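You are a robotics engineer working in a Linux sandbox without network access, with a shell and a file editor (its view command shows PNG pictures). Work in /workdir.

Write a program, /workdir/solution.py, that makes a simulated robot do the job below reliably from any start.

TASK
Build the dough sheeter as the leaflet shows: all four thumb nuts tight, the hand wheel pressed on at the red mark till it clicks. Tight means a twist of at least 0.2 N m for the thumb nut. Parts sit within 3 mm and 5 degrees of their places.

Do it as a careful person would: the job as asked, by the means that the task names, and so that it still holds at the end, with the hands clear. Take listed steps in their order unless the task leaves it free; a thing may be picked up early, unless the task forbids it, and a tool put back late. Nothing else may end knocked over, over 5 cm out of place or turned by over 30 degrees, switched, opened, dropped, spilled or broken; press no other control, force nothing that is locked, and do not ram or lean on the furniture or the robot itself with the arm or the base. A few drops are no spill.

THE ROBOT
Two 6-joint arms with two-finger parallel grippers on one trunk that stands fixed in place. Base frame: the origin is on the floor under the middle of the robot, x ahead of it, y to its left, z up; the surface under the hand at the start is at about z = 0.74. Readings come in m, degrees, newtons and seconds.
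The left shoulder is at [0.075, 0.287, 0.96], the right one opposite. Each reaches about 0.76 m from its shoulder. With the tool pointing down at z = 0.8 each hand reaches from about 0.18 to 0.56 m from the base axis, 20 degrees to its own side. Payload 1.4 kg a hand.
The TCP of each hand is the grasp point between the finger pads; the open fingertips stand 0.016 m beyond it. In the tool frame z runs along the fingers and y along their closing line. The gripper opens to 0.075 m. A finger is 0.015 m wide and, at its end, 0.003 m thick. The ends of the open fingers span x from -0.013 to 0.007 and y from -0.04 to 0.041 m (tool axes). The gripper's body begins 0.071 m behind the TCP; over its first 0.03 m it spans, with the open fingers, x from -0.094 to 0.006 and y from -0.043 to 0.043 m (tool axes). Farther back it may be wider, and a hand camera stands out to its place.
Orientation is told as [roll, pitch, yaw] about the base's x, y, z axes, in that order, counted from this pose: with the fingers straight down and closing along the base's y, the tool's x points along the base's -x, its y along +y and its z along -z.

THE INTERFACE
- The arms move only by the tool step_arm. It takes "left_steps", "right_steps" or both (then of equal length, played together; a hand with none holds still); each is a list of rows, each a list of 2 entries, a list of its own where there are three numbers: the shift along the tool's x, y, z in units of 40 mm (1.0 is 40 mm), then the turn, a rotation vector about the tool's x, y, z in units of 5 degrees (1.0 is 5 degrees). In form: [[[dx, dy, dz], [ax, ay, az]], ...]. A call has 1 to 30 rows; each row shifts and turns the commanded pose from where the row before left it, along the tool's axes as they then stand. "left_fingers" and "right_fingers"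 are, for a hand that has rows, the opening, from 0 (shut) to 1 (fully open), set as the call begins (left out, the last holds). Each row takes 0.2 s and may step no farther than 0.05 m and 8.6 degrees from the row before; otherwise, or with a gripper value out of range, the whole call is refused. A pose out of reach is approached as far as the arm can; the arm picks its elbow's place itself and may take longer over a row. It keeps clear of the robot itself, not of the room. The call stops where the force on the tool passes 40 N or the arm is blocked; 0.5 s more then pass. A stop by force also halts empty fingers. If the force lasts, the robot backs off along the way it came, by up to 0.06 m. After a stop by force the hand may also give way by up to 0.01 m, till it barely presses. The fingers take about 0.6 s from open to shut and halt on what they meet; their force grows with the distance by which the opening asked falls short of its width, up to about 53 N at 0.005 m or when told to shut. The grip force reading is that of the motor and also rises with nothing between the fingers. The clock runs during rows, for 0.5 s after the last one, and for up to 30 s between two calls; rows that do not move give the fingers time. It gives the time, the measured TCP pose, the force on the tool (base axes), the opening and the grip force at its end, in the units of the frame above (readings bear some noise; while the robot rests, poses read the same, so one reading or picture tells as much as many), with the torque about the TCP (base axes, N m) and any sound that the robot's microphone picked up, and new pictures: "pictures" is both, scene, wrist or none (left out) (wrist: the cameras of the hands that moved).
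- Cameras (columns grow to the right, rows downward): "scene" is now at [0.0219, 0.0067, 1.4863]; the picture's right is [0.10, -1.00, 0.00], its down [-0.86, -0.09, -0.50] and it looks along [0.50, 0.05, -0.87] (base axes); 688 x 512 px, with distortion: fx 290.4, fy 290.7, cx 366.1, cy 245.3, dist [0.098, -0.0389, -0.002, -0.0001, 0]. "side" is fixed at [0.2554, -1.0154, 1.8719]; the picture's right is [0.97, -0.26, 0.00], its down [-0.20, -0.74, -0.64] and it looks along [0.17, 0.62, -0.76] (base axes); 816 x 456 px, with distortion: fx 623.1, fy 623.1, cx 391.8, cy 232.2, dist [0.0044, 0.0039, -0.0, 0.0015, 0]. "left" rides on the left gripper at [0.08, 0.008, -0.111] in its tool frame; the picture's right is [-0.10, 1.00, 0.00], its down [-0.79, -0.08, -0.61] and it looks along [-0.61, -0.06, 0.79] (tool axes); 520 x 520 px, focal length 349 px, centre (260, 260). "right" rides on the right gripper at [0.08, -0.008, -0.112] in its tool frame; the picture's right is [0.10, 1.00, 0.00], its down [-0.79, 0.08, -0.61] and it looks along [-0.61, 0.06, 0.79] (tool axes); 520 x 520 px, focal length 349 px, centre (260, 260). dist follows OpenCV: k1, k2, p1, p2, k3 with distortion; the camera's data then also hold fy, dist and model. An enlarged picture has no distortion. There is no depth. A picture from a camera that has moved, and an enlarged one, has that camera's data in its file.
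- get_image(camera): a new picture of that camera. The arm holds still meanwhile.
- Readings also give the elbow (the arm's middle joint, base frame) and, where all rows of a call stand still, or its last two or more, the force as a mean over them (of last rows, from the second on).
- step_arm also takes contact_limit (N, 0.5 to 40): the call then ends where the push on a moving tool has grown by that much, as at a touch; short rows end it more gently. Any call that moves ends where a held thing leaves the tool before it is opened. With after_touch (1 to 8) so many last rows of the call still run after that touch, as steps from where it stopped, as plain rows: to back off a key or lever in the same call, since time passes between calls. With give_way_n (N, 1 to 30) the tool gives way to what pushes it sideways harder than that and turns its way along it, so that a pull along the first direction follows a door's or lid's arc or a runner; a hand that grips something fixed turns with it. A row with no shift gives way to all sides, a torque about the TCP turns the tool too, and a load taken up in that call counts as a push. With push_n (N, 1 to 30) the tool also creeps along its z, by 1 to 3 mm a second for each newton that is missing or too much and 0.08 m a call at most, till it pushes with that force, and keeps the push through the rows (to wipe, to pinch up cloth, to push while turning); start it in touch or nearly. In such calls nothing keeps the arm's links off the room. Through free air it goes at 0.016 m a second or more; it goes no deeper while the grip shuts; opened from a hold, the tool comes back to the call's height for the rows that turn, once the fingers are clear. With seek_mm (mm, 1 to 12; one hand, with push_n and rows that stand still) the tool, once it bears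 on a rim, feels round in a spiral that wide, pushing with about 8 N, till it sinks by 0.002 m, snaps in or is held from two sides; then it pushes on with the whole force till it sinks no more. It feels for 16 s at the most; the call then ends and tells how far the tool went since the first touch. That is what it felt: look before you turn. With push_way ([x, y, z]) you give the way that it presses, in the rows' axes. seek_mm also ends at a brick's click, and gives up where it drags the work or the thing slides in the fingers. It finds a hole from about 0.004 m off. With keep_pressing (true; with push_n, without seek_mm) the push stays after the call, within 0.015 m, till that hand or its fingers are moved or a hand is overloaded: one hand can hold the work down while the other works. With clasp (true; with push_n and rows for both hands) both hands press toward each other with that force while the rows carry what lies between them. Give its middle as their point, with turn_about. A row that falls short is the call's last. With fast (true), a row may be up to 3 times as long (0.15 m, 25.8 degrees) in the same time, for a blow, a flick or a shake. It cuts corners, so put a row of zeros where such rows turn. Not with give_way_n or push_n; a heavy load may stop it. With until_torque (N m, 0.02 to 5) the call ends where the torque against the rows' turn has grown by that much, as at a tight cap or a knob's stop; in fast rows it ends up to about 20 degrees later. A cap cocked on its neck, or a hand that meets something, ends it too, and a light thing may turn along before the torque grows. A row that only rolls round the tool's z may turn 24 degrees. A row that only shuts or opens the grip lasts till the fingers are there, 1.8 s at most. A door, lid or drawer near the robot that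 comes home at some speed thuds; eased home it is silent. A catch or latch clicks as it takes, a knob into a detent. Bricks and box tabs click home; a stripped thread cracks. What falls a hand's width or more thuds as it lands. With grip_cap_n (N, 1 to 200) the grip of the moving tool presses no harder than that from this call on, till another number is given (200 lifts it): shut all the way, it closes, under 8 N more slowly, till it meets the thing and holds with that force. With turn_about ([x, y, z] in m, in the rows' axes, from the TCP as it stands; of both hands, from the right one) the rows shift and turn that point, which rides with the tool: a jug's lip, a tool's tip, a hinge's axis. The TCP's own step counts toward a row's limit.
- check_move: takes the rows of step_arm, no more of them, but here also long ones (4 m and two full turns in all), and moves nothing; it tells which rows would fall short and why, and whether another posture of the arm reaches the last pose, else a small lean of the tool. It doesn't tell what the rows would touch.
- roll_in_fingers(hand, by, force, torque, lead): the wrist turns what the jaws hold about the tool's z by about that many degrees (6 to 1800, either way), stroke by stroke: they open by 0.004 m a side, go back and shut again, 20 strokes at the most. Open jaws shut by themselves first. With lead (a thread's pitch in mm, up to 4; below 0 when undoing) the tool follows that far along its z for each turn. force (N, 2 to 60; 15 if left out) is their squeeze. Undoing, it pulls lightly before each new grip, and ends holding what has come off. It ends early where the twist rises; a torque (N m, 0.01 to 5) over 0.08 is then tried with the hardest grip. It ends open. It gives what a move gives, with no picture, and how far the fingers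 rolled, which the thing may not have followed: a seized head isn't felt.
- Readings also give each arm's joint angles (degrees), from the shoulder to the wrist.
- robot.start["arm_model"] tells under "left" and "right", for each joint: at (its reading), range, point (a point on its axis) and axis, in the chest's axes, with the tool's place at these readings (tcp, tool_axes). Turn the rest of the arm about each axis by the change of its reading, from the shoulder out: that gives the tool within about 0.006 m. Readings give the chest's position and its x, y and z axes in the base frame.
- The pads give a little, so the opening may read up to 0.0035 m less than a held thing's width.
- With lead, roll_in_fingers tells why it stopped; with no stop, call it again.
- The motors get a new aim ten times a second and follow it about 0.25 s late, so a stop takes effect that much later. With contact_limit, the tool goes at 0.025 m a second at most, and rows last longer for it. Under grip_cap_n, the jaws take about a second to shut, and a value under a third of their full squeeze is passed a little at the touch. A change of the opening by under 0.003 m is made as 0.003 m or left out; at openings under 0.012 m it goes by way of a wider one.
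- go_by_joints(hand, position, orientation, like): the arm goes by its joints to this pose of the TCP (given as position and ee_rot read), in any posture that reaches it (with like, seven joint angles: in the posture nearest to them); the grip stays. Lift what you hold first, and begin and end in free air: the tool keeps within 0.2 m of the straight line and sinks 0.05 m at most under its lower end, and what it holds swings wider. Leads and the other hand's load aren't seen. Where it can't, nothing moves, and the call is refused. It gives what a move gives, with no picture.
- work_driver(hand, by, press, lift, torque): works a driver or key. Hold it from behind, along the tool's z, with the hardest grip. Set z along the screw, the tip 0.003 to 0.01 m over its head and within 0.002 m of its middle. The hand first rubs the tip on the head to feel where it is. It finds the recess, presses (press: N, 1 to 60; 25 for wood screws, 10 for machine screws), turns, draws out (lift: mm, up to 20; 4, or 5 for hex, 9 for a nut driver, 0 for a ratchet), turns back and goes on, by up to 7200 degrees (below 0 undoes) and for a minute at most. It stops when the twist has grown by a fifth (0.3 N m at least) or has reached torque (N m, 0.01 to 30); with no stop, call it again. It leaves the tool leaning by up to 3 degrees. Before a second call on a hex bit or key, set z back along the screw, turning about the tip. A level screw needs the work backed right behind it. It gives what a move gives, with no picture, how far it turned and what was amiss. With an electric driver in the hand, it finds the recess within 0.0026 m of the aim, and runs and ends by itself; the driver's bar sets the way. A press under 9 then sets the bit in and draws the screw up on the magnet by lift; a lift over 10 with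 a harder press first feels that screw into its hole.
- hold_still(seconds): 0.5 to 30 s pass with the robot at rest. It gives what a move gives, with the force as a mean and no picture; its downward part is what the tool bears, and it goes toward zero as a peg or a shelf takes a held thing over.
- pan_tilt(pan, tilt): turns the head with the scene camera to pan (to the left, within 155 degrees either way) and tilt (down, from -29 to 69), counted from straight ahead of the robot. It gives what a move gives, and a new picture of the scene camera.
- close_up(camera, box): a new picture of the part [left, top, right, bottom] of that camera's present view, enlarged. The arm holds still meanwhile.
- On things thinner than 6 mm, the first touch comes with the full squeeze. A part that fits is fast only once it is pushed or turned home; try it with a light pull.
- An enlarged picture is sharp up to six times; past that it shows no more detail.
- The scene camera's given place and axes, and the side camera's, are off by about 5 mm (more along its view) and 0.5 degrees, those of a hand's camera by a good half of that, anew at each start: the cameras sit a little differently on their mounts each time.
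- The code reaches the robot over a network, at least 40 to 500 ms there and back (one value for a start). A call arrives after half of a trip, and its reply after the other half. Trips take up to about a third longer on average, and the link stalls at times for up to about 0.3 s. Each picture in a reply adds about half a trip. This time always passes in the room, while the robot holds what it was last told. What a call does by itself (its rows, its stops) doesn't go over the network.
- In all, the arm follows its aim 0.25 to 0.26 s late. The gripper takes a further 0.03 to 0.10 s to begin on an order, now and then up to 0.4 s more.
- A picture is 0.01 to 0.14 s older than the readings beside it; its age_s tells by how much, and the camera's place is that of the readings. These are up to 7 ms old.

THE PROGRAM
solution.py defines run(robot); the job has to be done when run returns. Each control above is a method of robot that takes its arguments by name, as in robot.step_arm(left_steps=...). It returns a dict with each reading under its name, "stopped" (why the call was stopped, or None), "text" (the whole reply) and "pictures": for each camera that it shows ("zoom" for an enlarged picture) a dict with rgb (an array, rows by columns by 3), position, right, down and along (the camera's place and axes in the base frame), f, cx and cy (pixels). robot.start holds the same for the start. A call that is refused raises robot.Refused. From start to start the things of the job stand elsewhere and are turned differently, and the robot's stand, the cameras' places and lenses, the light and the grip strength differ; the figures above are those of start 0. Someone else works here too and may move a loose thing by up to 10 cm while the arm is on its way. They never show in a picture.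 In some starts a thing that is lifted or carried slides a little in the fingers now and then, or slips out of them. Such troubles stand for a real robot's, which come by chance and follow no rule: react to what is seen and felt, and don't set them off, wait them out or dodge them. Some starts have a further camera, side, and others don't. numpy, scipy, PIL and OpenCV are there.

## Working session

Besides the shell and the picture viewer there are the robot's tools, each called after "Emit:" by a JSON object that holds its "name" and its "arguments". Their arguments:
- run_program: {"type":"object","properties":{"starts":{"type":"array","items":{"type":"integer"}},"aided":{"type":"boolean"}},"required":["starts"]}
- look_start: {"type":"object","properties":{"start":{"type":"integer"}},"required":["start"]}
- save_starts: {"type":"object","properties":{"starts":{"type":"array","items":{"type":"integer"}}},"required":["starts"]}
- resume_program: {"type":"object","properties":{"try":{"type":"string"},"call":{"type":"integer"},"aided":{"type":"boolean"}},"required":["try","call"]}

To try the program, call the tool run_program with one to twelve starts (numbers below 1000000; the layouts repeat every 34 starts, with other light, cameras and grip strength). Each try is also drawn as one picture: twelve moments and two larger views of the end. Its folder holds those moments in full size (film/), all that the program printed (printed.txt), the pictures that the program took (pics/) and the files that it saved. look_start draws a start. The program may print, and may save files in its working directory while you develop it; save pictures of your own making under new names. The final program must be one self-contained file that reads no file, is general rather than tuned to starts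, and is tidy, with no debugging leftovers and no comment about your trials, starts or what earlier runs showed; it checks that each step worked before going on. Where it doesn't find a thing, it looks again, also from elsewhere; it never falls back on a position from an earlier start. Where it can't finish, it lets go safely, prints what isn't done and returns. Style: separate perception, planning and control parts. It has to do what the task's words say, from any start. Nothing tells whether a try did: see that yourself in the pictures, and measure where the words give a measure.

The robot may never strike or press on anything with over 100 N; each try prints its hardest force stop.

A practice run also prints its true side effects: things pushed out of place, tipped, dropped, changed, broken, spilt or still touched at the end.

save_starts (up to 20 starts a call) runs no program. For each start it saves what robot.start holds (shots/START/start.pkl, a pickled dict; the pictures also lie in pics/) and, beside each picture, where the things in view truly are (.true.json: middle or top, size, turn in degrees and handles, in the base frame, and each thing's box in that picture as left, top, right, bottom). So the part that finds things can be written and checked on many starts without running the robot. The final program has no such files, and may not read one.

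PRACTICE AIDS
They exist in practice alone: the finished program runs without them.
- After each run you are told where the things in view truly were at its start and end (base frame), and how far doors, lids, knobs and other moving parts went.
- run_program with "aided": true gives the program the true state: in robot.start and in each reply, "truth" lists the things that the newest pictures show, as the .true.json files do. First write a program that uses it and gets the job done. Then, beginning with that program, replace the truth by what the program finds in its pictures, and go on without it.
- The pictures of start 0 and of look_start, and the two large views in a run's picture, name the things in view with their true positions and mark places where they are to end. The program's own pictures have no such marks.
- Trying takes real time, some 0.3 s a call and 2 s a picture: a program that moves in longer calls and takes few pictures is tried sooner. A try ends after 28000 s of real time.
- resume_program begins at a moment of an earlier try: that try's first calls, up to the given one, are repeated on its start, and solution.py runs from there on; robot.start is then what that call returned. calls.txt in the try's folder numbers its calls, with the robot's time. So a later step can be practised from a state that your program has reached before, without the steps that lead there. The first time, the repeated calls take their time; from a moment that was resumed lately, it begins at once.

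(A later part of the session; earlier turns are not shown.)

```bash
cd /workdir; wc -l src/*.py; cat src/j_steps.py
```

```text
   278 src/a_geom.py
   139 src/b_parts.py
   138 src/c_robot.py
   225 src/d_vision.py
   193 src/e_survey.py
   162 src/ee_hunt.py
   371 src/f_track.py
   582 src/g_plan.py
   128 src/h_control.py
   292 src/i_job.py
   330 src/j_steps.py
  2838 total


# ======================================================================================
# The job
# ======================================================================================

SEATED_TORQUE, LEAST_TORQUE, TIGHT_TORQUE, TIGHTENING_STEP = 0.13, 0.25, 0.4, 5 * DEG
SHAFT_END, BARREL_MEETS, JOURNAL_MEETS = 19 * MM, 28 * MM, 15 * MM
MOST_MOVES, MOST_SETBACKS, MOST_PULLS, EASY_PULL = 30, 8, 12, 4
PECK, PECK_GAP, PECK_SINK = 12 * MM, 3.5 * MM, 2.7 * MM
PECK_SPOTS = [[(0, 0)] + [(1.8 * MM, a) for a in (0, 180, 60, 240, 120, 300)],
              [(3.3 * MM, a) for a in (0, 180, 30, 210, 150, 330, 60, 240, 120, 300, 90, 270)],
              [(1.6 * MM, a) for a in (30, 210, 150, 330, 90, 270)]]


class Job(Workshop):
    """The steps of the leaflet, and what is done when one of them goes wrong."""

    def peck_around(self, arm, way, spots):
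        """From where the held part has met something, tries the tool at spots across way; tells if it went in."""
        met = arm.pose
        arm.settle(shifted(met, -PECK_GAP * way), 0.8 * MM, 6)
        for k, spot in enumerate(spots):
            aside = spot - arm.pose[:3, 3]
            arm.nudge([-PECK / 2 * way * (k > 0)] * 2 + [aside - (aside @ way) * way] + [PECK / 3 * way] * 3)
            if (arm.pose - met)[:3, 3] @ way > PECK_SINK:
                return True
        arm.nudge([-PECK / 2 * way] * 2)
        return False

    def work_in(self, arm, goal, way, meets, stop):
        """Brings the held part along way till it is short of goal by stop; its counterpart begins short of goal by meets.

        Gives the goal, put right across way by where the part has gone in.
        """
        def found_goal():
            miss = (arm.pose @ arm.grip - goal)[:3, 3]
            return shifted(goal, miss - (miss @ way) * way)

        kind = arm.part.kind
        for spots in PECK_SPOTS:
            self.align(arm, shifted(goal, -(meets + 4 * MM) * way))
            for attempt in range(3):
                arm.glide(shifted(found_goal() if attempt else goal, -stop * way) @ inverse(arm.grip), 0.15, contact_limit=15)
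                view, pose = self.look(arm, touching=True), arm.pose @ arm.grip
                short, slope = shortfall(kind, pose, goal, way), (pose - goal)[2, 0]
                if short <= (meets + stop) / 2:
                    return goal if kind in ROLLERS else found_goal()
                if kind in ROLLERS and short > BARREL_MEETS - 6 * MM and abs(slope) > 1.7 * DEG:
                    goal = goal @ frame((-1.5 * MM * np.sign(slope), 0, 0))  # away from the block that bears the higher end
                    break
                ray = unit((pose - view.pose)[:3, 3])
                deeper = np.clip(short - meets + 0.5 * MM, -2 * MM, 2 * MM) / max(ray @ way, 0.6)
                middle, across = (arm.pose - pose + goal)[:3, 3] - deeper * ray, unit(ray - (ray @ way) * way)
                around = [middle + radius * rot_of(angle * DEG * way) @ across for radius, angle in spots]
                if attempt == 2 or not self.peck_around(arm, way, around):
                    break
            arm.settle(shifted(arm.pose, -PECK * way), 3 * MM)
        raise Setback('the part does not go in')

    def lower_onto(self, arm, seat, leg):
        """Lowers the held part onto its studs or pins, or between the blocks and into their notches."""
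        top = self.world.base.at[2] + (PIN_TOP if seat.kind == 'board' else STUD_TOP) * MM
        meets = BARREL_MEETS if seat.kind in ROLLERS else top - leg.goal[2, 3] + STUD_X * MM * abs(leg.goal[2, 1]) * (seat.kind == 'guard')
        self.travel(arm, arm.model.joints_for(shifted(leg.goal, seat.entry) @ inverse(arm.grip))[0])
        if seat.entry[2] > meets + 0.02:
            self.look(arm)
            arm.glide(shifted(leg.goal, (meets + 8 * MM) * UP) @ inverse(arm.grip))
        heights = [h for h in (meets - 11 * MM, meets - 45 * MM) if h > leg.drop + 4 * MM and seat.kind != 'guard'] + [leg.drop]
        goal = self.work_in(arm, leg.goal, -UP, meets, heights[0])
        if seat.kind in ROLLERS:
            goal = self.work_in(arm, goal, -UP, JOURNAL_MEETS, leg.drop)
        for height in heights:
            for _ in range(3):
                if shortfall(seat.kind, arm.pose @ arm.grip, goal, -UP) > height + 4 * MM:
                    self.slide_down(arm, shifted(goal, height * UP))
        self.leave_in(arm, seat, goal)

    def slide_down(self, arm, pose):
        arm.glide(pose @ inverse(arm.grip), 0.15, contact_limit=15)
        self.look(arm, touching=True)

    def leave_in(self, arm, seat, goal):
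        """Lets the held part go, in or over its seat, and sees that it is seated."""
        part = arm.part
        self.let_go(arm, min(self.world.base.pose @ seat.poses, key=lambda pose: gap_between(pose, goal)[1]), 'mounted')
        self.lift(arm)
        if self.look(arm, part if part.kind in ROLLERS else None).shares.get(part, 0) < FOUND_SHARE:
            self.check_seated(part)
        seated = seated_pose(self.world.base, seat, part)
        if seated is None:
            part.state = 'lost'
            raise Setback('the part is off its seat')
        if part.kind not in ROLLERS:
            part.pose = seated

    def ease(self, part, seat, goal):
        """Grips a part that has jammed on its studs and sets it level; one that no hand gets at is left to the nuts."""
        leg = self.planner(part).easing_leg(goal)
        if leg is None:
            part.pose, part.state = goal, 'mounted'
            return
        part.failures.append(leg)
        arm = self.use(leg.hand)
        if self.take(arm, part, leg):
            goal = shifted(goal, (part.pose - goal)[:3, 3] * (1, 1, 0))
            for height in (leg.drop + MM, leg.drop - MM):
                self.slide_down(arm, shifted(goal, height * UP))
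            self.leave_in(arm, seat, goal)

    def check_seated(self, part):
        """Has the head take a look at a part that was let go over its seat."""
        for arm in self.arms.values():
            self.park(arm)
        view = self.head_view(part.at, 0.21)
        if place_camera(view, self.world.standing(), (), HeadEye.DOUBT, part) and view.shares.get(part, 1) < FOUND_SHARE:
            part.state = 'lost'
            raise Setback('the part is not in its seat')

    def tighten(self, arm, nut, angle):
        """With the hardest grip, turns a nut on by small steps, by that angle at most; gives the twist that it took."""
        arm.set_opening(0)
        if arm.opening < NUT_PINCH - 3 * MM:
            raise Setback('the fingers miss the nut')
        torques = [0.0]
        while len(torques) * TIGHTENING_STEP < angle and np.mean(torques[-2:]) < TIGHT_TORQUE:
            if len(torques) > 3 and max(torques) < SEATED_TORQUE:
                break
            arm.turn_about(nut.at, -TIGHTENING_STEP)
            torques.append(arm.reads('torque')[2])
        arm.set_opening(NUT_OPENING)
        return np.convolve(torques, (0.5, 0.5)).max()

    def screw_down(self, nut, seat):
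        """Runs a nut that sits on its stud down with a light grip, stroke by stroke, and tightens it."""
        top = (self.world.base.pose @ seat.poses[0])[:3, 3]
        stroke = plan_stroke(self.planner(nut), top, self.busy)
        if stroke is None:
            raise Setback('no hand can turn the nut')
        arm = self.use(stroke.hand)

        def arc(first, last, shift=np.zeros(3), step=20 * DEG):
            angles = span(first, last, step)
            return np.array([frame(nut.at + shift * k / (len(angles) - 1), rot_z(-a)) @ stroke.start for k, a in enumerate(angles)])

        def start():
            return frame(nut.at) @ stroke.start

        def come_down():
            self.look(arm)
            arm.glide(start(), 0.2)
            self.look(arm)
            arm.settle(start(), 0.7 * MM, 2)

        self.hover(arm, arc(0, stroke.angle)[-1], (0.025, 0.015), NUT_OPENING)
        self.look(arm)
        self.hover(arm, start(), (0.025, 0.015))
        come_down()
        descent, run, twists = THREAD_PITCH * stroke.angle / (2 * np.pi), top[2] - nut.at[2], []
        seated = run > 0.85 * THREAD_LENGTH
        while run < 1.6 * THREAD_LENGTH:
            if seated and run > 0.7 * THREAD_LENGTH:
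                arm.settle(start(), 0.7 * MM, 2)
                twists.append(self.tighten(arm, nut, min(stroke.angle, 50 * DEG)))
                if twists[-1] > 0.85 * TIGHT_TORQUE or sum(twist > LEAST_TORQUE for twist in twists) > 1:
                    nut.pose = frame(top - THREAD_LENGTH * UP, nut.pose[:3, :3])
                    self.lift(arm)
                    return self.look(arm)
                arm.settle(start(), 0.7 * MM, 3)
                if twists[-1] > LEAST_TORQUE:
                    continue
            drift, sink = (arm.pose - start())[:3, 3], np.clip(THREAD_LENGTH - run, 0, descent) * UP
            stopped = arm.twirl(arc(0, stroke.angle, -sink), NUT_PINCH)
            if stopped or arm.reads('grasp_force') < 5:
                raise Setback(stopped or 'the fingers miss the nut')
            nut.pose, run = shifted(nut.pose, -sink), run + descent
            seated = arm.reads('torque')[2] > SEATED_TORQUE or run > 1.1 * THREAD_LENGTH
            arm.twirl(arc(stroke.angle, 0, -0.4 * drift, stroke.step), NUT_OPENING)
            if gap_between(arm.pose, start())[0] > 5.5 * MM:
                arm.glide(shifted(start(), 0.02 * UP))
                come_down()
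        raise Setback('the nut does not get tight')

    def press_on(self, arm, seat, leg):
        """Slides the held wheel onto the shaft and presses till it clicks."""
        entry = self.world.base.pose[:3, :3] @ seat.entry
        way = -unit(entry)
        self.travel(arm, arm.model.joints_for(shifted(leg.goal, entry) @ inverse(arm.grip))[0])
        goal = self.work_in(arm, leg.goal, way, SHAFT_END, 7 * MM)
        self.link.heard = ''
        for _ in range(3):
            arm.glide(goal @ inverse(arm.grip), 0.1)
            pushes = 0
            while pushes < 20 and not self.link.heard:
                pushes += 1
                if arm.nudge([2 * MM * way, 0 * way]):
                    pushes = 0
                    break
            if pushes:
                arm.nudge([-2 * MM * way] * pushes)
            if self.link.heard:
                break
        else:
            raise Setback('the wheel does not click')
        self.look(arm, touching=True)
        arm.settle(goal @ inverse(arm.grip), 0.7 * MM, 2)
        self.let_go(arm, leg.goal, 'mounted', FINGER_GAP)
        arm.glide(shifted(arm.pose, -0.035 * way))
        self.look(arm)

    def carry_out(self, part, leg, seat):
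        """Takes a part and brings it where the leg ends."""
        arm = self.use(leg.hand)
        try:
            if not self.take(arm, part, leg):
                return
            self.pick_up(arm)
            if not leg.final:
                self.put_down(arm, leg.goal)
            elif seat.kind == 'wheel':
                self.press_on(arm, seat, arm.leg)
            else:
                self.lower_onto(arm, seat, arm.leg)
        except Setback:
            if part.state != 'lost':
                part.failures.append(leg)
            raise

    def free(self, part, seat):
        """Draws a part to where a hand can take it, or first moves away a loose part that is in its way."""
        planner = self.planner(part)
        pull, at_hand = plan_pull(planner), any(np.isfinite(planner.picks(hand, part.pose)[0]).any() for hand in SIDE)
        if at_hand or pull is None or pull.cost > EASY_PULL:
            move = plan_clearing(self.world, self.models, part, seat, -np.inf if at_hand else pull.cost if pull else np.inf)
            if move:
                return self.carry_out(*move, None)
        if pull is None or part.pulls >= MOST_PULLS:
            raise Setback('no hand gets at the part')
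        part.pulls += 1
        self.drag(part, pull)

    def advance(self, seat):
        """Brings a part one leg nearer to its seat; one that has fallen goes first."""
        parts = self.world.of_kind(seat.kind, 'loose')
        parts = [part for part in parts if part.askew] or parts
        if not parts:
            raise Setback('the part is not to be seen')
        for part in parts:
            goal = pose_below(self.world.base, seat, part)
            if goal is not None:
                return self.ease(part, seat, goal)
        legs = [(part, leg) for part in parts for leg in [self.planner(part).next_leg(seat)] if leg]
        if legs:
            self.carry_out(*min(legs, key=lambda pair: pair[1].cost), seat)
        elif any(np.isfinite(self.planner(parts[0]).mounts(hand, seat)[0]).any() for hand in SIDE):
            self.free(min(parts, key=lambda part: min(np.linalg.norm(part.at - arm_root(hand)) for hand in SIDE)), seat)
        else:
            raise Setback('no hand gets at the seat')

    def withdraw(self):
        """Puts back what a hand still holds and takes the hands clear."""
        for arm in self.arms.values():
            if arm.part:
                self.lay_aside(arm)
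            elif not self.is_parked(arm):
                if arm.opening > 3 * MM and arm.reads('grasp_force') > 10:
                    arm.set_opening(arm.opening + FINGER_GAP)
                self.lift(arm)
            self.park(arm)

    def complete(self, seat):
        """Does one step of the leaflet, with fresh looks and new tries where it goes wrong; tells if it is done."""
        before, setbacks, upset = self.world.assembly(), 0, False
        for _ in range(MOST_MOVES):
            try:
                if upset:
                    self.withdraw()
                    self.survey(seat if len(self.world.assembly()) == len(before) else None)
                    upset = False
                placed = [part for part in self.world.assembly() if part not in before]
                if not placed:
                    self.advance(seat)
                    continue
                if seat.kind == 'nut':
                    self.screw_down(placed[0], seat)
                return True
            except TROUBLES as setback:
                print(f'{seat.name}: {setback}')
                setbacks, upset = setbacks + 1, True
                if setbacks > MOST_SETBACKS:
                    break
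        return False

    def prepare(self):
        """Finds the base and all parts; what the head does not find is looked for with the hands."""
        self.clear_view()
        self.survey()
        if self.world.unseen():
            self.survey()
        if not self.world.of_kind('base'):
            raise Setback('the base is not to be seen')
        for kind, count in self.world.unseen().items():
            for _ in range(count):
                self.world.add(kind, self.world.base.pose).state = 'lost'
        if self.world.lost():
            self.survey()

    def finish(self):
        """Leaves the hands empty and clear."""
        for _ in range(3):
            try:
                return self.withdraw()
            except TROUBLES as setback:
                print(f'taking the hands clear: {setback}')


def run(robot):
    job, steps = Job(robot), leaflet_steps()
    undone = list(steps)
    try:
        job.prepare()
        for seat in steps:
            if job.complete(seat):
                undone = [other for other in undone if other is not seat]
            elif seat.kind != 'nut':
                break
    except TROUBLES as setback:
        print(setback)
    job.finish()
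    print('Not done: ' + ', '.join(seat.name for seat in undone) if undone else 'The sheeter is built.')
```

```bash
cd /workdir; cat src/g_plan.py
```

```text
# ======================================================================================
# Planning: free space, grasps, and the way of a part to its seat
# ======================================================================================

class Terrain:
    """Height maps of what stands on the table, one for each of several margins."""

    CELL = 2 * MM
    CORNER, CELLS = np.array([-0.1, -0.9]), np.array([560, 930])
    MARGINS = np.array([0, 2, 4, 6, 10, 16]) * MM
    MARGIN_COSTS = np.array([4, 1.6, 0.7, 0.3, 0.1, 0])

    def __init__(self, parts):
        top = np.zeros(self.CELLS.prod(), np.float32)
        for part in parts:
            points = carry(part.pose, part.shape.skin)
            np.maximum.at(top, self.cells(points), points[:, 2].astype(np.float32))
        top, maps = top.reshape(self.CELLS), []
        for k in range(int(round(self.MARGINS[-1] / self.CELL)) + 1):
            if np.isclose(self.MARGINS, k * self.CELL).any():
                maps.append(top.ravel() + np.float32(k * self.CELL))
            top = cv2.dilate(top, cv2.getStructuringElement(cv2.MORPH_CROSS if k % 2 else cv2.MORPH_RECT, (3, 3)))
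        self.maps = np.array(maps)

    def cells(self, points):
        cell = np.clip(((points[..., :2] - self.CORNER) / self.CELL).astype(np.int32), 0, self.CELLS - 1)
        return cell[..., 0] * self.CELLS[1] + cell[..., 1]

    def lifts(self, points):
        """How far each set of points has to rise to keep each of the margins."""
        cells, heights = self.cells(points), points[..., 2].astype(np.float32)
        return np.stack([(top[cells] - heights).max(-1) for top in self.maps], -1)

    def hand_lifts(self, model, q, opening, load=None, sag=0.0):
        """The same for an arm at sets of joint angles, with its wrist lower by sag; only fingers and load may near the table."""
        chain, hand = model.chain(q), hand_points(model.hand, int(round(opening / MM)))
        local = hand if load is None else np.vstack([hand, load])
        points = local @ chain.tool[:, :3, :3].transpose(0, 2, 1) + chain.tool[:, None, :3, 3]
        elbow, knuckle, centre = (chain.pivots[:, k] for k in (2, 3, 4))
        links = np.stack([centre, (centre + knuckle) / 2] + [knuckle + k * (elbow - knuckle) for k in np.linspace(0, 0.7, 6)], 1)
        links = (links[:, :, None] + (LINK_RADIUS - self.MARGINS[-1]) * BALL[BALL[:, 2] < 0] - sag * UP).reshape(len(q), -1, 3)
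        under = np.maximum(self.maps[-1][self.cells(links)], TABLE_Z + self.MARGINS[-1])
        heights = points[:, :len(hand), 2] - TABLE_Z
        bulk = np.maximum((under - links[..., 2]).max(1), 2 * MM - heights[:, hand[:, 2] < -0.04].min(1))
        least = np.maximum(bulk[:, None] + self.MARGINS, -heights.min(1)[:, None])
        points[..., 2] -= sag * np.clip(local[:, 2] / WRIST_TO_TCP[2], 0, 1)
        return np.maximum(self.lifts(points), least)


def joint_path(waypoints, step):
    pieces = [np.linspace(a, b, max(1, int(np.ceil(np.abs(b - a).max() / step))), endpoint=False)
              for a, b in zip(waypoints, waypoints[1:])]
    return np.vstack(pieces + [waypoints[-1]])


def low_way(model, terrain, start, end, opening, load):
    """The joint angles along which a load gets nearest to end without rising, so that it cannot fall far."""
    tool = model.chain(joint_path([start, end], 1.5 * DEG)).tool
    heights = (load @ tool[:, 2, :3].T + tool[:, 2, 3]).min(0)
    if heights[-1] < heights[0] + 0.02:
        return [start]
    tool[:, 2, 3] -= heights - heights[0]
    q, room = model.joints_for(tool)
    blocked = (terrain.hand_lifts(model, q, opening, load)[:, -2] > 0) | (room < 0.1) | (np.linspace(0, 1, len(q)) > 0.8)
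    return [start, *q[1:max(np.argmax(blocked) - 2, 0)]]


def plan_route(model, terrain, start, end, opening, load=None):
    """Joint waypoints from start to end; the arm swings up about its shoulder as far as it takes to stay clear."""
    def raised(q, angle):
        return np.clip(q + angle * DEG * np.array([0, -1, 0, 1, 0, 0]), JOINT_LOW + 3 * DEG, JOINT_HIGH - 3 * DEG) if angle else q

    def margins(q):
        level = (terrain.hand_lifts(model, q, opening, load) <= 0).sum(1)
        return np.r_[-MM, Terrain.MARGINS][level]

    ends = np.array([start, end])
    at_ends, places = margins(ends), model.chain(ends).tool[:, :3, 3]
    best = np.inf, None
    for a, b in sorted(itertools.product((0, 3, 6, 10, 15, 22, 32), repeat=2), key=lambda pair: sum(pair) + max(pair)):
        waypoints = [start, raised(start, a), raised(end, b), end]
        q = joint_path(waypoints, 1.5 * DEG)
        tool = model.chain(q).tool
        away = np.linalg.norm(tool[:, None, :3, 3] - places, axis=2)
        wanted = np.minimum((at_ends + np.maximum(away - 0.015, 0) * 0.15).min(1), 10 * MM)
        kept = margins(q)
        short = (wanted - 1.9 * MM - kept).max() if (kept >= 0)[away.min(1) > 0.01].all() else np.inf
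        if load is not None:
            heights = (load @ tool[:, 2, :3].T + tool[:, 2, 3]).min(0) - TABLE_Z
            short = max(short, (np.minimum(min(heights[0], heights[-1]) - MM, 12 * MM) - heights).max())
        if short <= 0:
            return waypoints
        best = min(best, (short, waypoints), key=lambda result: result[0])
    return best[1]


# A grasp: the tool's pose in the part's frame, the width between the pads, a cost, and whether it is firm enough to mount by.
Grasp = collections.namedtuple('Grasp', 'pose width cost firm')
FINGER_GAP, RELEASE_GAP = 14 * MM, 7 * MM
TILTS, STEEP_TILTS = (-20, -10, 0, 10, 18, 25, 31, 36, 41), (-45, -30, -10, 10, 25, 36, 41, 45)
PAD = np.array([(x, 0, z) for z in range(-20, 17) for x in range(int(np.interp(z, (-20, 1, 16), (-34, -17, -4))), 9)]) * MM


def pinch(x, y, low, high, yaw, tilt):
    """The tool's pose with its lowest point at height low, and the middle of the pads' part below high over x, y (mm)."""
    rot = tool_turned(yaw * DEG, tilt * DEG)
    pad = PAD @ rot.T
    lowest = pad[:, 2].min()
    middle = pad[pad[:, 2] - lowest <= (high - low) * MM].mean(0)
    return frame((x * MM - middle[0], y * MM - middle[1], low * MM - lowest), rot)


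@functools.lru_cache(None)
def grasps_of(kind):
    found = []

    def add(places, low, high, width, yaws=(0, 180), tilts=TILTS, firm=True, lean=0):
        for (x, y, cost), yaw, tilt in itertools.product(places, yaws, tilts):
            pose = frame(rot=rot_x(lean * DEG)) @ pinch(x, y, low, high, yaw, tilt)
            hand = hand_points('left', round(min(width + FINGER_GAP / MM, FULL_OPENING / MM)))
            if SHAPES[kind].distance(carry(pose, hand[hand[:, 2] < 0])).min() > 3 * MM:
                found.append(Grasp(pose, width * MM, cost + 0.4 * (tilt / 30) ** 2 + 0.6 * (lean / 30) ** 2, firm))

    if kind == 'block':
        add([(-16, 0, 0), (16, 0, 0), (-27, 0, 0.8), (27, 0, 0.8)], 20, 36, 24)
        add([(-24, 0, 1.5), (24, 0, 1.5)], 25, 36, 32.2, (-90, 90), STEEP_TILTS, firm=False)
    elif kind in ('spacer', 'clamp'):
        add([(0, 0, 0), (-13, 0, 0.6), (13, 0, 0.6)], *((1.3, 8) if kind == 'spacer' else (3.5, 16)), 24)
    elif kind == 'board':
        add([(0, 0, 0), (-12, 0, 0.4), (12, 0, 0.4)], 1.3, 8, 58)
        for end in (-81, 81):
            add([(end, 0, 1), (end, -14, 1.5), (end, 14, 1.5)], 9.3, 18, 7.8, (-90, 90), STEEP_TILTS, firm=False)
    elif kind == 'guard':
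        add([(0, 0, 0), (-15, 0, 0.6), (15, 0, 0.6)], 8, 27, 15.8)
    elif kind in ROLLERS:
        for lean in (-20, -10, 0, 10, 20):
            add([(0, 0, 0), (-12, 0, 0.6), (12, 0, 0.6)], -9, 5, 40, tilts=(-15, 0, 12, 22, 30), lean=lean)
    elif kind == 'nut':
        add([(0, 0, 0)], 3.5, 14, 26.2, (0,))
    elif kind == 'wheel':
        add([(0, 0, 0)], 12.5, 25, 27, range(0, 360, 15), (-30, -20, -10, 0, 10, 20, 30, 38))
    return found


# Where the pads can bear on a part that lies askew: the closing axis, the width, and the middles' x, y and z (mm).
GRIP_SITES = {'block': [(1, 24, (-28, -17, 17, 28), (0,), (9, 18, 27)), (0, 32.2, (-24, 24), (-5, 0, 5), (30,)), (2, 36, (-17, 17), (-6, 6), (18,))],
              'spacer': [(1, 24, (-32, -15, 0, 15, 32), (0,), (1.5, 6.5)), (2, 8, (-35, -15, 0, 15, 35), (-6, 6), (4,))],
              'clamp': [(1, 24, (-32, -15, 0, 15, 32), (0,), (5, 11)), (2, 16, (-35, -15, 0, 15, 35), (-6, 6), (8,))],
              'board': [(1, 58, (-40, 0, 40), (0,), (1.5, 6.5)), (0, 7.8, (-81, 81), (-20, 0, 20), (13.5,)), (2, 8, (0,), (-22, 22), (4,))],
              'guard': [(1, 15.8, (-25, 0, 25), (0,), (14, 21)), (2, 3.8, (-60, 0, 60), (-35, 35), (2,))],
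              'nut': [(1, 26.2, (0,), (0,), (6, 9, 12))],
              'plain': [(1, 40, (-60, -30, 30, 60), (0,), (-3,))], 'drive': [(1, 40, (-60, -30, 30, 60), (0,), (-3,))],
              'wheel': [(0, 11.5, (-44.2,), (0,), (1.5, 5))]}
PAD_MIDDLE = np.array([2, 0, 11]) * MM


@functools.lru_cache(None)
def all_round_grasps(kind):
    """Grasps from all sides, for turning a part over or freeing it."""
    found, shape, copies = [], SHAPES[kind], SPOKES if kind == 'wheel' else [np.eye(4)]
    for axis, width, *places in GRIP_SITES[kind]:
        hand = hand_points('left', round(min(width + FINGER_GAP / MM, FULL_OPENING / MM)))
        hand = hand[hand[:, 2] > -0.06]
        for place, sign, angle in itertools.product(itertools.product(*places), (-1, 1), range(0, 360, 6)):
            rot = turn_between(np.eye(3)[1], np.eye(3)[axis]) @ rot_y(angle * DEG) @ rot_z((sign - 1) * 90 * DEG)
            poses = copies @ frame(np.array(place) * MM, rot) @ frame(-PAD_MIDDLE)
            if min((shape.distance(carry(pose, hand)) - 1.5 * MM * (hand[:, 2] < 0)).min() for pose in poses) > 1.5 * MM:
                found += [Grasp(pose, width * MM, 1 + np.linalg.norm(np.array(place) * MM - shape.middle) / 0.06, False) for pose in poses]
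    return found


def way_out(poses):
    """The most upward direction in which open fingers at these poses slide off what lies between them."""
    return unit(UP - poses[..., 2:3, 1] * poses[..., :3, 1])


# A seat: the poses on the base that a part may end in, the way (base axes) to where it waits before it goes in,
# how far above the seat it may be let go, to slide down the studs, and by which angles it may lean then.
Seat = collections.namedtuple('Seat', 'name kind poses entry drop leans')
THREAD_LENGTH, THREAD_PITCH = 8 * MM, 1.25 * MM
ON_STUDS = ('block', 'spacer', 'clamp', 'guard')
HALF_SPAN = {'block': STUD_X, 'spacer': STUD_X, 'clamp': STUD_X, 'board': POST_Y, 'guard': STUD_Y, 'plain': STUD_Y, 'drive': STUD_Y,
             'nut': 0, 'wheel': 0}
BEARING_EDGE = {'board': 13 * MM, 'guard': 40 * MM}


def seat(name, kind, at, yaw, alike, entry, drop=0, leans=(0,)):
    pose = frame(np.array(at) * MM, rot_z(yaw * DEG))
    return Seat(name, kind, np.array([pose @ other for other in alike]), np.array(entry) * MM, drop * MM, np.array(leans))


def shortfall(kind, pose, goal, way):
    """How far a part is short of goal along way, at the hole or journal where it is most so."""
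    return way @ (goal - pose)[:3, 3] + abs(way @ (goal - pose)[:3, 0]) * HALF_SPAN[kind] * MM


def seated_pose(base, seat, part):
    """The pose of the seat that a part has, if it is in that seat."""
    def agree(a, b):
        miss = np.abs(a - b)[:3]
        return miss[:, 3].max() < 3.5 * MM and miss[:, :3].max() < 0.1 and miss[:, 0].max() * HALF_SPAN[seat.kind] < 3.5

    return next((a for a, b in itertools.product(base.pose @ seat.poses, part.pose @ ALIKE[part.kind]) if agree(a, b)), None)


def pose_below(base, seat, part):
    """The pose of the seat that a part can slide into, if it has jammed on the studs above it."""
    for pose in base.pose @ seat.poses if seat.kind in ON_STUDS else ():
        miss, room = np.abs(part.pose - pose), seat.entry[2] - 13 * MM
        if miss[:2, 3].max() < 6 * MM and miss[:3, :3].max() < 0.25 and -3 * MM < shortfall(seat.kind, part.pose, pose, -UP) < room:
            return pose
    return None


def leaflet_steps():
    """The seats in the leaflet's order; the red mark lies on the base's -y side."""
    either = spins(2, (0, 180))
    rolled = spins(0, range(-40, 41, 10))

    def on_studs(name, kind, height, drop):
        return [seat(f'{name} {where}', kind, (0, side * STUD_Y, height), 0, either, (0, 0, STUD_TOP + 9 - height), drop)
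                for side, where in ((1, 'away from the red mark'), (-1, 'at the red mark'))]

    upright = [frame(rot=rot_x(90 * DEG)) @ spin for spin in spins(2, range(-90, 270, 15))]
    return [*on_studs('lower bearing block', 'block', 12, 40),
            seat('plain roller', 'plain', (0, 0, 40), -90, [a @ b for a in either for b in rolled], (0, 0, 106)),
            *[seat(f'{where} dough board', 'board', (side * POST_X, 0, POST_TOP), 90, either, (0, 0, 24), 2, range(-24, 25, 3))
              for side, where in ((1, 'far'), (-1, 'near'))],
            *on_studs('gap spacer', 'spacer', 48, 32), *on_studs('upper bearing block', 'block', 56, 8),
            seat('drive roller', 'drive', (0, 0, 84), -90, rolled, (0, 0, 62)),
            *on_studs('clamp bar', 'clamp', 92, 14),
            seat('roller guard', 'guard', (0, 0, 108), 90, either, (0, 0, 30), 0, range(-12, 13, 2)),
            *[seat(f'thumb nut {k + 1}', 'nut', (a * STUD_X, b * STUD_Y, 120), 0, spins(2, range(0, 360, 15)), (0, 0, 18), 2)
              for k, (a, b) in enumerate(((1, 1), (-1, -1), (1, -1), (-1, 1)))],
            seat('hand wheel', 'wheel', (0, -130, 84), 0, upright, (0, -32, 0))]


# One leg of a part's way: a hand takes it by a grasp and brings it to goal, its seat or else a spot on the table.
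Leg = collections.namedtuple('Leg', 'cost hand grasp lying goal drop final')
LIFT, ROOM, SAFE_INLAND = 35 * MM, 0.12, 0.13


class Planner:
    """Chooses hands and grasps for bringing one part to its seat, straight or by way of a free spot on the table."""

    def __init__(self, world, models, part, without=(), grasps=None):
        self.world, self.models, self.part = world, models, part
        self.terrain = Terrain([other for other in world.standing(but=part) if other not in without])
        self.grasps = grasps or grasps_of(part.kind) + (all_round_grasps(part.kind) if part.state == 'loose' and part.askew else [])
        self.poses = np.array([grasp.pose for grasp in self.grasps])
        self.widths = np.array([grasp.width for grasp in self.grasps])
        self.costs = np.array([grasp.cost for grasp in self.grasps])

    def reach_costs(self, hand, poses, *shifts, least=ROOM, sway=0.0):
        """What it costs to reach the poses, also shifted; sway is the cost of an arm that is stretched all the way."""
        joints, rooms = zip(*(self.models[hand].joints_for(poses + frame(shift) - np.eye(4)) for shift in ((0, 0, 0),) + shifts))
        room = np.minimum(np.minimum.reduce(rooms), 1)
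        costs = 2 * (1 - room) ** 3 + 0.25 * (1 / np.maximum(room, ROOM) - 1) + sway * unsteadiness(joints[0])
        return np.where(room > least, costs, np.inf)

    def crowd_costs(self, hand, poses, openings, drop=0.0, sag=0.0):
< truncated lines 264-340 >
...ose for _, pose in tipped]), alike)
        tools, hand = poses[:, None] @ self.poses, hand_points('left', 50)
        hand = hand[(np.abs(hand[:, 1]) < 26 * MM) & (hand[:, 1] > 20 * MM) | (hand[:, 0] > 0.06)]
        heights = tools[..., 2, :3].astype(np.float32) @ hand.T.astype(np.float32) + tools[..., 2, 3:].astype(np.float32)
        body = heights[..., hand[:, 2] < -0.04].min(-1)
        costs = np.where((heights.min(-1) > 0.3 * MM) & (body > 4 * MM) & (np.abs(tools[..., 2, 1]) < 0.18), 0.008 / np.maximum(body, MM), np.inf)
        costs += 0.08 * np.repeat([tip for tip, _ in tipped], len(alike))[:, None]
        return costs.min(0), poses[costs.argmin(0)]

    def spot_costs(self, spots, usable, lays, count=10):
        """Rough costs of each spot with the best few grasps of each hand: (hand, grasp number, tool poses, costs)."""
        options = []
        for hand, costs in usable.items():
            costs = costs + lays[0]
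            for g in np.argsort(costs)[:min(count, np.isfinite(costs).sum())]:
                poses = spots @ (lays[1][g] @ self.poses[g])
                options.append((hand, g, poses, self.reach_costs(hand, poses, LIFT * UP) + costs[g]))
        return options

    def refine(self, options, rows):
        """The best of the options at some of the spots, now with regard to the things around them."""
        costs = np.array([option[3][rows] for option in options])
        for row, (hand, g, poses, _) in zip(costs, options):
            open_ = np.isfinite(row)
            row[open_] += self.crowd_costs(hand, poses[rows][open_], np.full(open_.sum(), self.widths[g] + FINGER_GAP))[0]
        return costs.min(0), costs.argmin(0)

    def by_way_of_table(self, picks, onward, rot, shun=None):
        """The leg that lays the part, on the face that rot gives, on the spot from which it goes on best."""
        spots, way = self.free_spots()
        way += 1.5 * np.linalg.norm(spots[:, :2, 3] - self.part.at[:2], axis=1)
        if shun is not None:
            away = np.linalg.norm(spots[:, None, :2, 3] - shun[:, :2], axis=2).min(1) > 0.11 + self.part.shape.high[0]
            spots, way = spots[away], way[away]
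        lays = self.lays(rot, self.tips(rot) if self.part.askew else (0,))
        first = self.spot_costs(spots, {hand: pick[0] for hand, pick in picks.items()}, lays)
        second = self.spot_costs(spots, onward, self.lays(rot))
        if not first or not second:
            return None
        rough = np.min([option[3] for option in first], 0) + np.min([option[3] for option in second], 0)
        order = np.argsort(rough + way)[:np.isfinite(rough).sum()]
        rows = np.r_[order[:40], thinned(order[40:], 120)].astype(int)
        if not len(rows):
            return None
        (there, choice), (further, _) = self.refine(first, rows), self.refine(second, rows)
        costs = there + further + way[rows]
        best = np.argmin(costs)
        hand, g = first[choice[best]][:2]
        return Leg(costs[best] + 2, hand, self.grasps[g], picks[hand][1][g], spots[rows[best]] @ lays[1][g], 0, False)

    def resting_place(self, hand):
        """A pose on a free spot in which a hand can lay the part down by the planner's only grasp, or None."""
        held = {hand: (np.zeros(1), [self.part.pose])}
        legs = (self.by_way_of_table(held, {hand: np.zeros(1)}, rot) for _, rot in FACES[self.part.kind])
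        return next((leg.goal for leg in legs if leg), None)

    def easing_leg(self, goal):
        """The leg for a part that is on the studs above goal already; it is let go where it is taken."""
        legs = []
        for hand in SIDE:
            costs, lying = self.picks(hand, self.part.pose)
            g = np.argmin(costs)
            legs.append(Leg(costs[g], hand, self.grasps[g], lying[g], goal, max(self.part.at[2] - goal[2, 3], 0), True))
        return cheapest(legs)

    def next_leg(self, seat, shun=None):
        """The first leg of the best way to the seat, or None where no hand can take the part.

        With shun, the leg only takes the part well away from these points.
        """
        picks = {hand: self.picks(hand, self.part.pose) for hand in SIDE}
        mounts = {hand: self.mounts(hand, seat) for hand in SIDE}
        legs = []
        for hand in SIDE if shun is None else ():
            (take, lying), (put, goals, drops) = picks[hand], mounts[hand]
            g = np.argmin(take + put)
            legs.append(Leg(take[g] + put[g], hand, self.grasps[g], lying[g], goals[g], drops[g], True))
        onward = {hand: mount[0] + self.costs for hand, mount in mounts.items()}
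        least = min(costs.min() for costs in onward.values()) + min(pick[0].min() for pick in picks.values())
        if cheapest(legs) is None or cheapest(legs).cost > least + 2.5 and self.part.kind not in ROLLERS:
            legs.append(self.by_way_of_table(picks, onward, np.eye(3), shun))
        faces, turns = FACES[self.part.kind], nearest_rest(self.part.kind, self.part.pose)[0]
        for count in range(1, turns + 1):
            if cheapest(legs) is None:
                nearer = np.min([self.lays(rot, self.tips(rot))[0] for less, rot in faces if less < count], 0) + self.costs
                legs += [self.by_way_of_table(picks, dict.fromkeys(SIDE, nearer), rot, shun) for same, rot in faces if same == count]
        return cheapest(legs)


def cheapest(plans, limit=np.inf):
    return min((plan for plan in plans if plan and plan.cost < limit), key=lambda plan: plan.cost, default=None)


Glance = collections.namedtuple('Glance', 'cost hand joints')


def plan_glance(world, arms, point, height, eyes):
    """A posture, with the fingers above height, from which a hand's camera sees a point from another side than the eyes."""
    terrain, glances = Terrain(world.standing()), []
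    rots = np.array([tool_turned(yaw * DEG, tilt * DEG) for yaw in range(0, 360, 20) for tilt in (-20, 0, 20, 40)])
    poses = np.vstack([frames(point - rots @ (0, 0, 1) * (height + more - point[2]) / -rots[:, 2:, 2], rots) for more in (0, 0.04, 0.08)])
    for hand, arm in arms.items():
        q, room = arm.model.joints_for(poses)
        rows = np.flatnonzero(room > 0.3)
        for k in rows[terrain.hand_lifts(arm.model, q[rows], FULL_OPENING)[:, -1] <= 0] if len(rows) else ():
            eye, ball = (poses[k] @ arm.eye.mount)[:3, 3], point + 15 * MM * BALL[::4] * (1, 1, 0.3)
            hidden = np.any([part.shape.hides(carry(inverse(part.pose), eye), carry(inverse(part.pose), ball)) for part in world.standing()], 0)
            alike = max(unit(eye - point) @ unit(other - point) for other in eyes)
            cost = 4 * hidden.mean() + 8 * max(alike - 0.75, 0) + 8 * np.linalg.norm(eye - point) + 1 - min(room[k], 1) + 0.7 * (not arm.calibrated)
            glances.append(Glance(cost, hand, q[k]))
    return cheapest(glances)


# A stroke for screwing: the hand, the tool's pose on the nut at its start, the angle by which it then turns clockwise,
# and the angle per row at which the open fingers go back without brushing the nut.
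Stroke = collections.namedtuple('Stroke', 'cost hand start angle step')
NUT_OPENING, NUT_PINCH = 41 * MM, 24.4 * MM


def plan_stroke(planner, top, preferred):
    """The longest easy stroke with which a hand can turn the planner's nut down its stud, from the point top."""
    step, strokes = 10, []
    yaws = spins(2, range(0, -360, -step))
    for hand, grasp in itertools.product(SIDE, planner.grasps):
        poses = frame(top - THREAD_LENGTH * UP) @ yaws @ grasp.pose
        costs = planner.reach_costs(hand, poses, (THREAD_LENGTH + 0.015) * UP, sway=2)
        rows = np.flatnonzero(np.isfinite(costs))
        costs[rows] += planner.crowd_costs(hand, poses[rows], np.full(len(rows), NUT_OPENING))[0]
        costs, back = np.tile(costs, 2), 20 * DEG / max(1, np.arccos(-grasp.pose[2, 2]) / (14 * DEG))
        for first, count in itertools.product(rows, range(4, 21, 2)):
            cost = costs[first:first + count + 1].max() + grasp.cost + 150 / (count * step) + 0.3 * (hand != preferred)
            strokes.append(Stroke(cost, hand, yaws[first] @ grasp.pose, count * step * DEG, back))
    return cheapest(strokes)


# A pull: the shut fingers are set down behind an edge of a part or on its top, with the tool at start, pressed down
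# with a force and drawn along way; the part is then expected at goal.
Pull = collections.namedtuple('Pull', 'cost hand start press way goal')
PULL_STEP, PULL_STEPS = 10 * MM, 10
HOOK_PRESS, TOP_PRESS, SAG_PER_NEWTON = 3, 8, 4.5 * MM
SMALL_PARTS = ('block', 'spacer', 'clamp', 'nut', 'wheel')


def catches_on(planner, hand):
    """The ways in which the shut fingers can catch the planner's part: cost, tool pose, press, direction, point caught."""
    part, own = planner.part, Terrain([planner.part])
    skin = carry(part.pose, part.shape.sparse_skin)
    low, high = skin[:, :2].min(0) - 0.025, skin[:, :2].max(0) + 0.025
    tips = np.array([(x, y, TABLE_Z) for x in np.arange(low[0], high[0], 4 * MM) for y in np.arange(low[1], high[1], 4 * MM)])
    tips = thinned(tips[own.maps[-1][own.cells(tips)] > TABLE_Z], 1000)
    tops = own.maps[0][own.cells(tips[:, None] + 6 * MM * BALL)]
    fingers = hand_points(hand, 0)[hand_points(hand, 0)[:, 2] > -0.03]
    outward = np.arctan2(*(part.at - arm_root(hand))[1::-1])
    for out, roll in itertools.product((15, 35, 44, 50, 54), (-95, 95)):
        rot = rot_z(outward) @ rot_y(-out * DEG) @ rot_z(roll * DEG) @ TOOL_DOWN
        points = fingers @ rot.T
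        tip = points[points[:, 2] < points[:, 2].min() + 1.5 * MM].mean(0)
        points = tips[:, None] + points - tip
        rest = np.maximum(np.maximum(own.lifts(points), planner.terrain.lifts(points))[:, 1] - Terrain.MARGINS[1], 0)
        points[..., 2] += rest[:, None]
        poses = frames(tips - tip + rest[:, None] * UP, rot)
        costs = 0.3 * planner.reach_costs(hand, poses, least=0)
        on_top = (np.abs(tops - TABLE_Z - rest[:, None]).max(1) < MM) & (out <= 50)
        for turn in range(-180, 180, 30) if out < 20 else range(-45, 46, 15):
            way, across = rot_z(outward + np.pi + turn * DEG)[:, :2].T
            moved = [points + 0.01 * way + side * across for side in (0, -5 * MM, 5 * MM)]
            bites = [own.maps[0][own.cells(p)] - p[..., 2] for p in moved]
            hooked = np.min([bite.max(1) for bite in bites], 0) > 3.5 * MM
            for k in np.flatnonzero(np.isfinite(costs) & hooked):
                yield costs[k] + 0.2 * abs(np.sin(turn * DEG)), poses[k], HOOK_PRESS, way, moved[0][k][bites[0][k] > MM].mean(0)
            for k in np.flatnonzero(np.isfinite(costs) & on_top & ~hooked & (turn == 0)):
                yield costs[k] + 1.5, poses[k], TOP_PRESS, way, tips[k]


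def trailing(part, ways, catches):
    """The poses that a part takes step by step when it is drawn along the table by each of these points."""
    skin = carry(part.pose, part.shape.sparse_skin)
    centre = skin.mean(0)
    spread = np.linalg.norm((skin - centre)[:, :2], axis=1).mean() ** 2
    places, yaws, poses = np.tile(centre, (len(ways), 1)), np.zeros(len(ways)), []
    for _ in range(PULL_STEPS):
        levers = np.cross(UP, np.einsum('nij,nj->ni', turns_about(2, yaws), catches - centre))
        offside = (levers * ways).sum(1)
        turns = PULL_STEP * (offside - np.clip(offside, -3 * MM, 3 * MM)) / (spread + (levers ** 2).sum(1))
        places, yaws = places + PULL_STEP * ways - turns[:, None] * levers, yaws + turns
        poses.append(frames(places, turns_about(2, yaws)) @ shifted(part.pose, -centre))
    return np.stack(poses, 1)


def plan_pull(planner):
    """The pull that best brings the planner's part to where a hand can take it."""
    part, terrain, pulls = planner.part, planner.terrain, []
    skin = thinned(part.shape.sparse_skin, 120)

    def crowding(poses):
        points = skin @ np.swapaxes(poses[..., :3, :3], -1, -2) + poses[..., None, :3, 3]
        return (terrain.lifts(points) > 0).mean(-1)

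    for hand in SIDE:
        catches = thinned(np.array(list(catches_on(planner, hand)), object), 400)
        if not len(catches):
            continue
        ease, starts, presses, ways, points = (np.array(list(column)) for column in catches.T)
        goals = trailing(part, ways, points)
        turned = np.abs(np.arctan2(*np.moveaxis((goals @ inverse(part.pose))[..., 1::-1, 0], -1, 0)))
        crowd = crowding(goals)
        blocked = np.logical_or.accumulate((crowd > max(crowding(part.pose), 0.5)) | (turned > 50 * DEG), 1)
        k, n = np.nonzero(~blocked & (np.arange(PULL_STEPS) > 0))
        room = np.max([model.joints_for(goals[k, n, None] @ thinned(planner.poses, 40))[1].max(1) for model in planner.models.values()], 0)
        costs = ease[k] - np.minimum(room, 1.2) + 1.5 * crowd[k, n] + 0.06 * n + 0.5 * turned[k, n]
        order = np.argsort(costs)
        for best in np.r_[order[:25], thinned(order[25:len(order) // 2], 45)].astype(int):
            way = ways[k[best]] * PULL_STEP * (n[best] + 1)
            path = np.array([shifted(starts[k[best]], share * way + 3 * MM * UP) for share in np.linspace(0, 1, 5)])
            cost = planner.reach_costs(hand, path[-1:], least=0)[0]
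            if np.isfinite(cost):
                cost = costs[best] + 0.5 * planner.crowd_costs(hand, path, np.zeros(len(path)), sag=SAG_PER_NEWTON * presses[k[best]])[0].max()
            if np.isfinite(cost):
                cost += 0.4 * min(7, *(planner.picks(other, goals[k[best], n[best]])[0].min() for other in SIDE))
            pulls.append(Pull(cost, hand, starts[k[best]], int(presses[k[best]]), way, goals[k[best], n[best]]))
    return cheapest(pulls)


def plan_clearing(world, models, part, seat, cost):
    """A loose part that keeps another one from its seat, and a leg that takes it away; cost is that of pulling the other."""
    loose = [other for other in world.standing(but=part) if other.state == 'loose' and other.kind in SMALL_PARTS]
    loose.sort(key=lambda other: np.linalg.norm(other.at - part.at))
    for without in [[other] for other in loose[:3]] + [loose] * bool(loose):
        planner = Planner(world, models, part, without)
        leg = planner.next_leg(seat)
        if leg:
            lane = np.array([part.at, leg.goal[:3, 3]][:2 - leg.final])
        elif cheapest([plan_pull(planner)], cost - 2):
            lane = np.linspace(part.at, min(map(arm_root, SIDE), key=lambda root: np.linalg.norm(root - part.at)), 12)[:6]
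        else:
            continue
        distances = [np.linalg.norm((lane - other.at)[:, :2], axis=1).min() for other in without]
        other = without[np.argmin(distances)]
        if min(distances) < 0.11 + other.shape.high[0]:
            move = Planner(world, models, other).next_leg(next(seat for seat in leaflet_steps() if seat.kind == other.kind), lane)
            if move:
                return other, move
    return None
```

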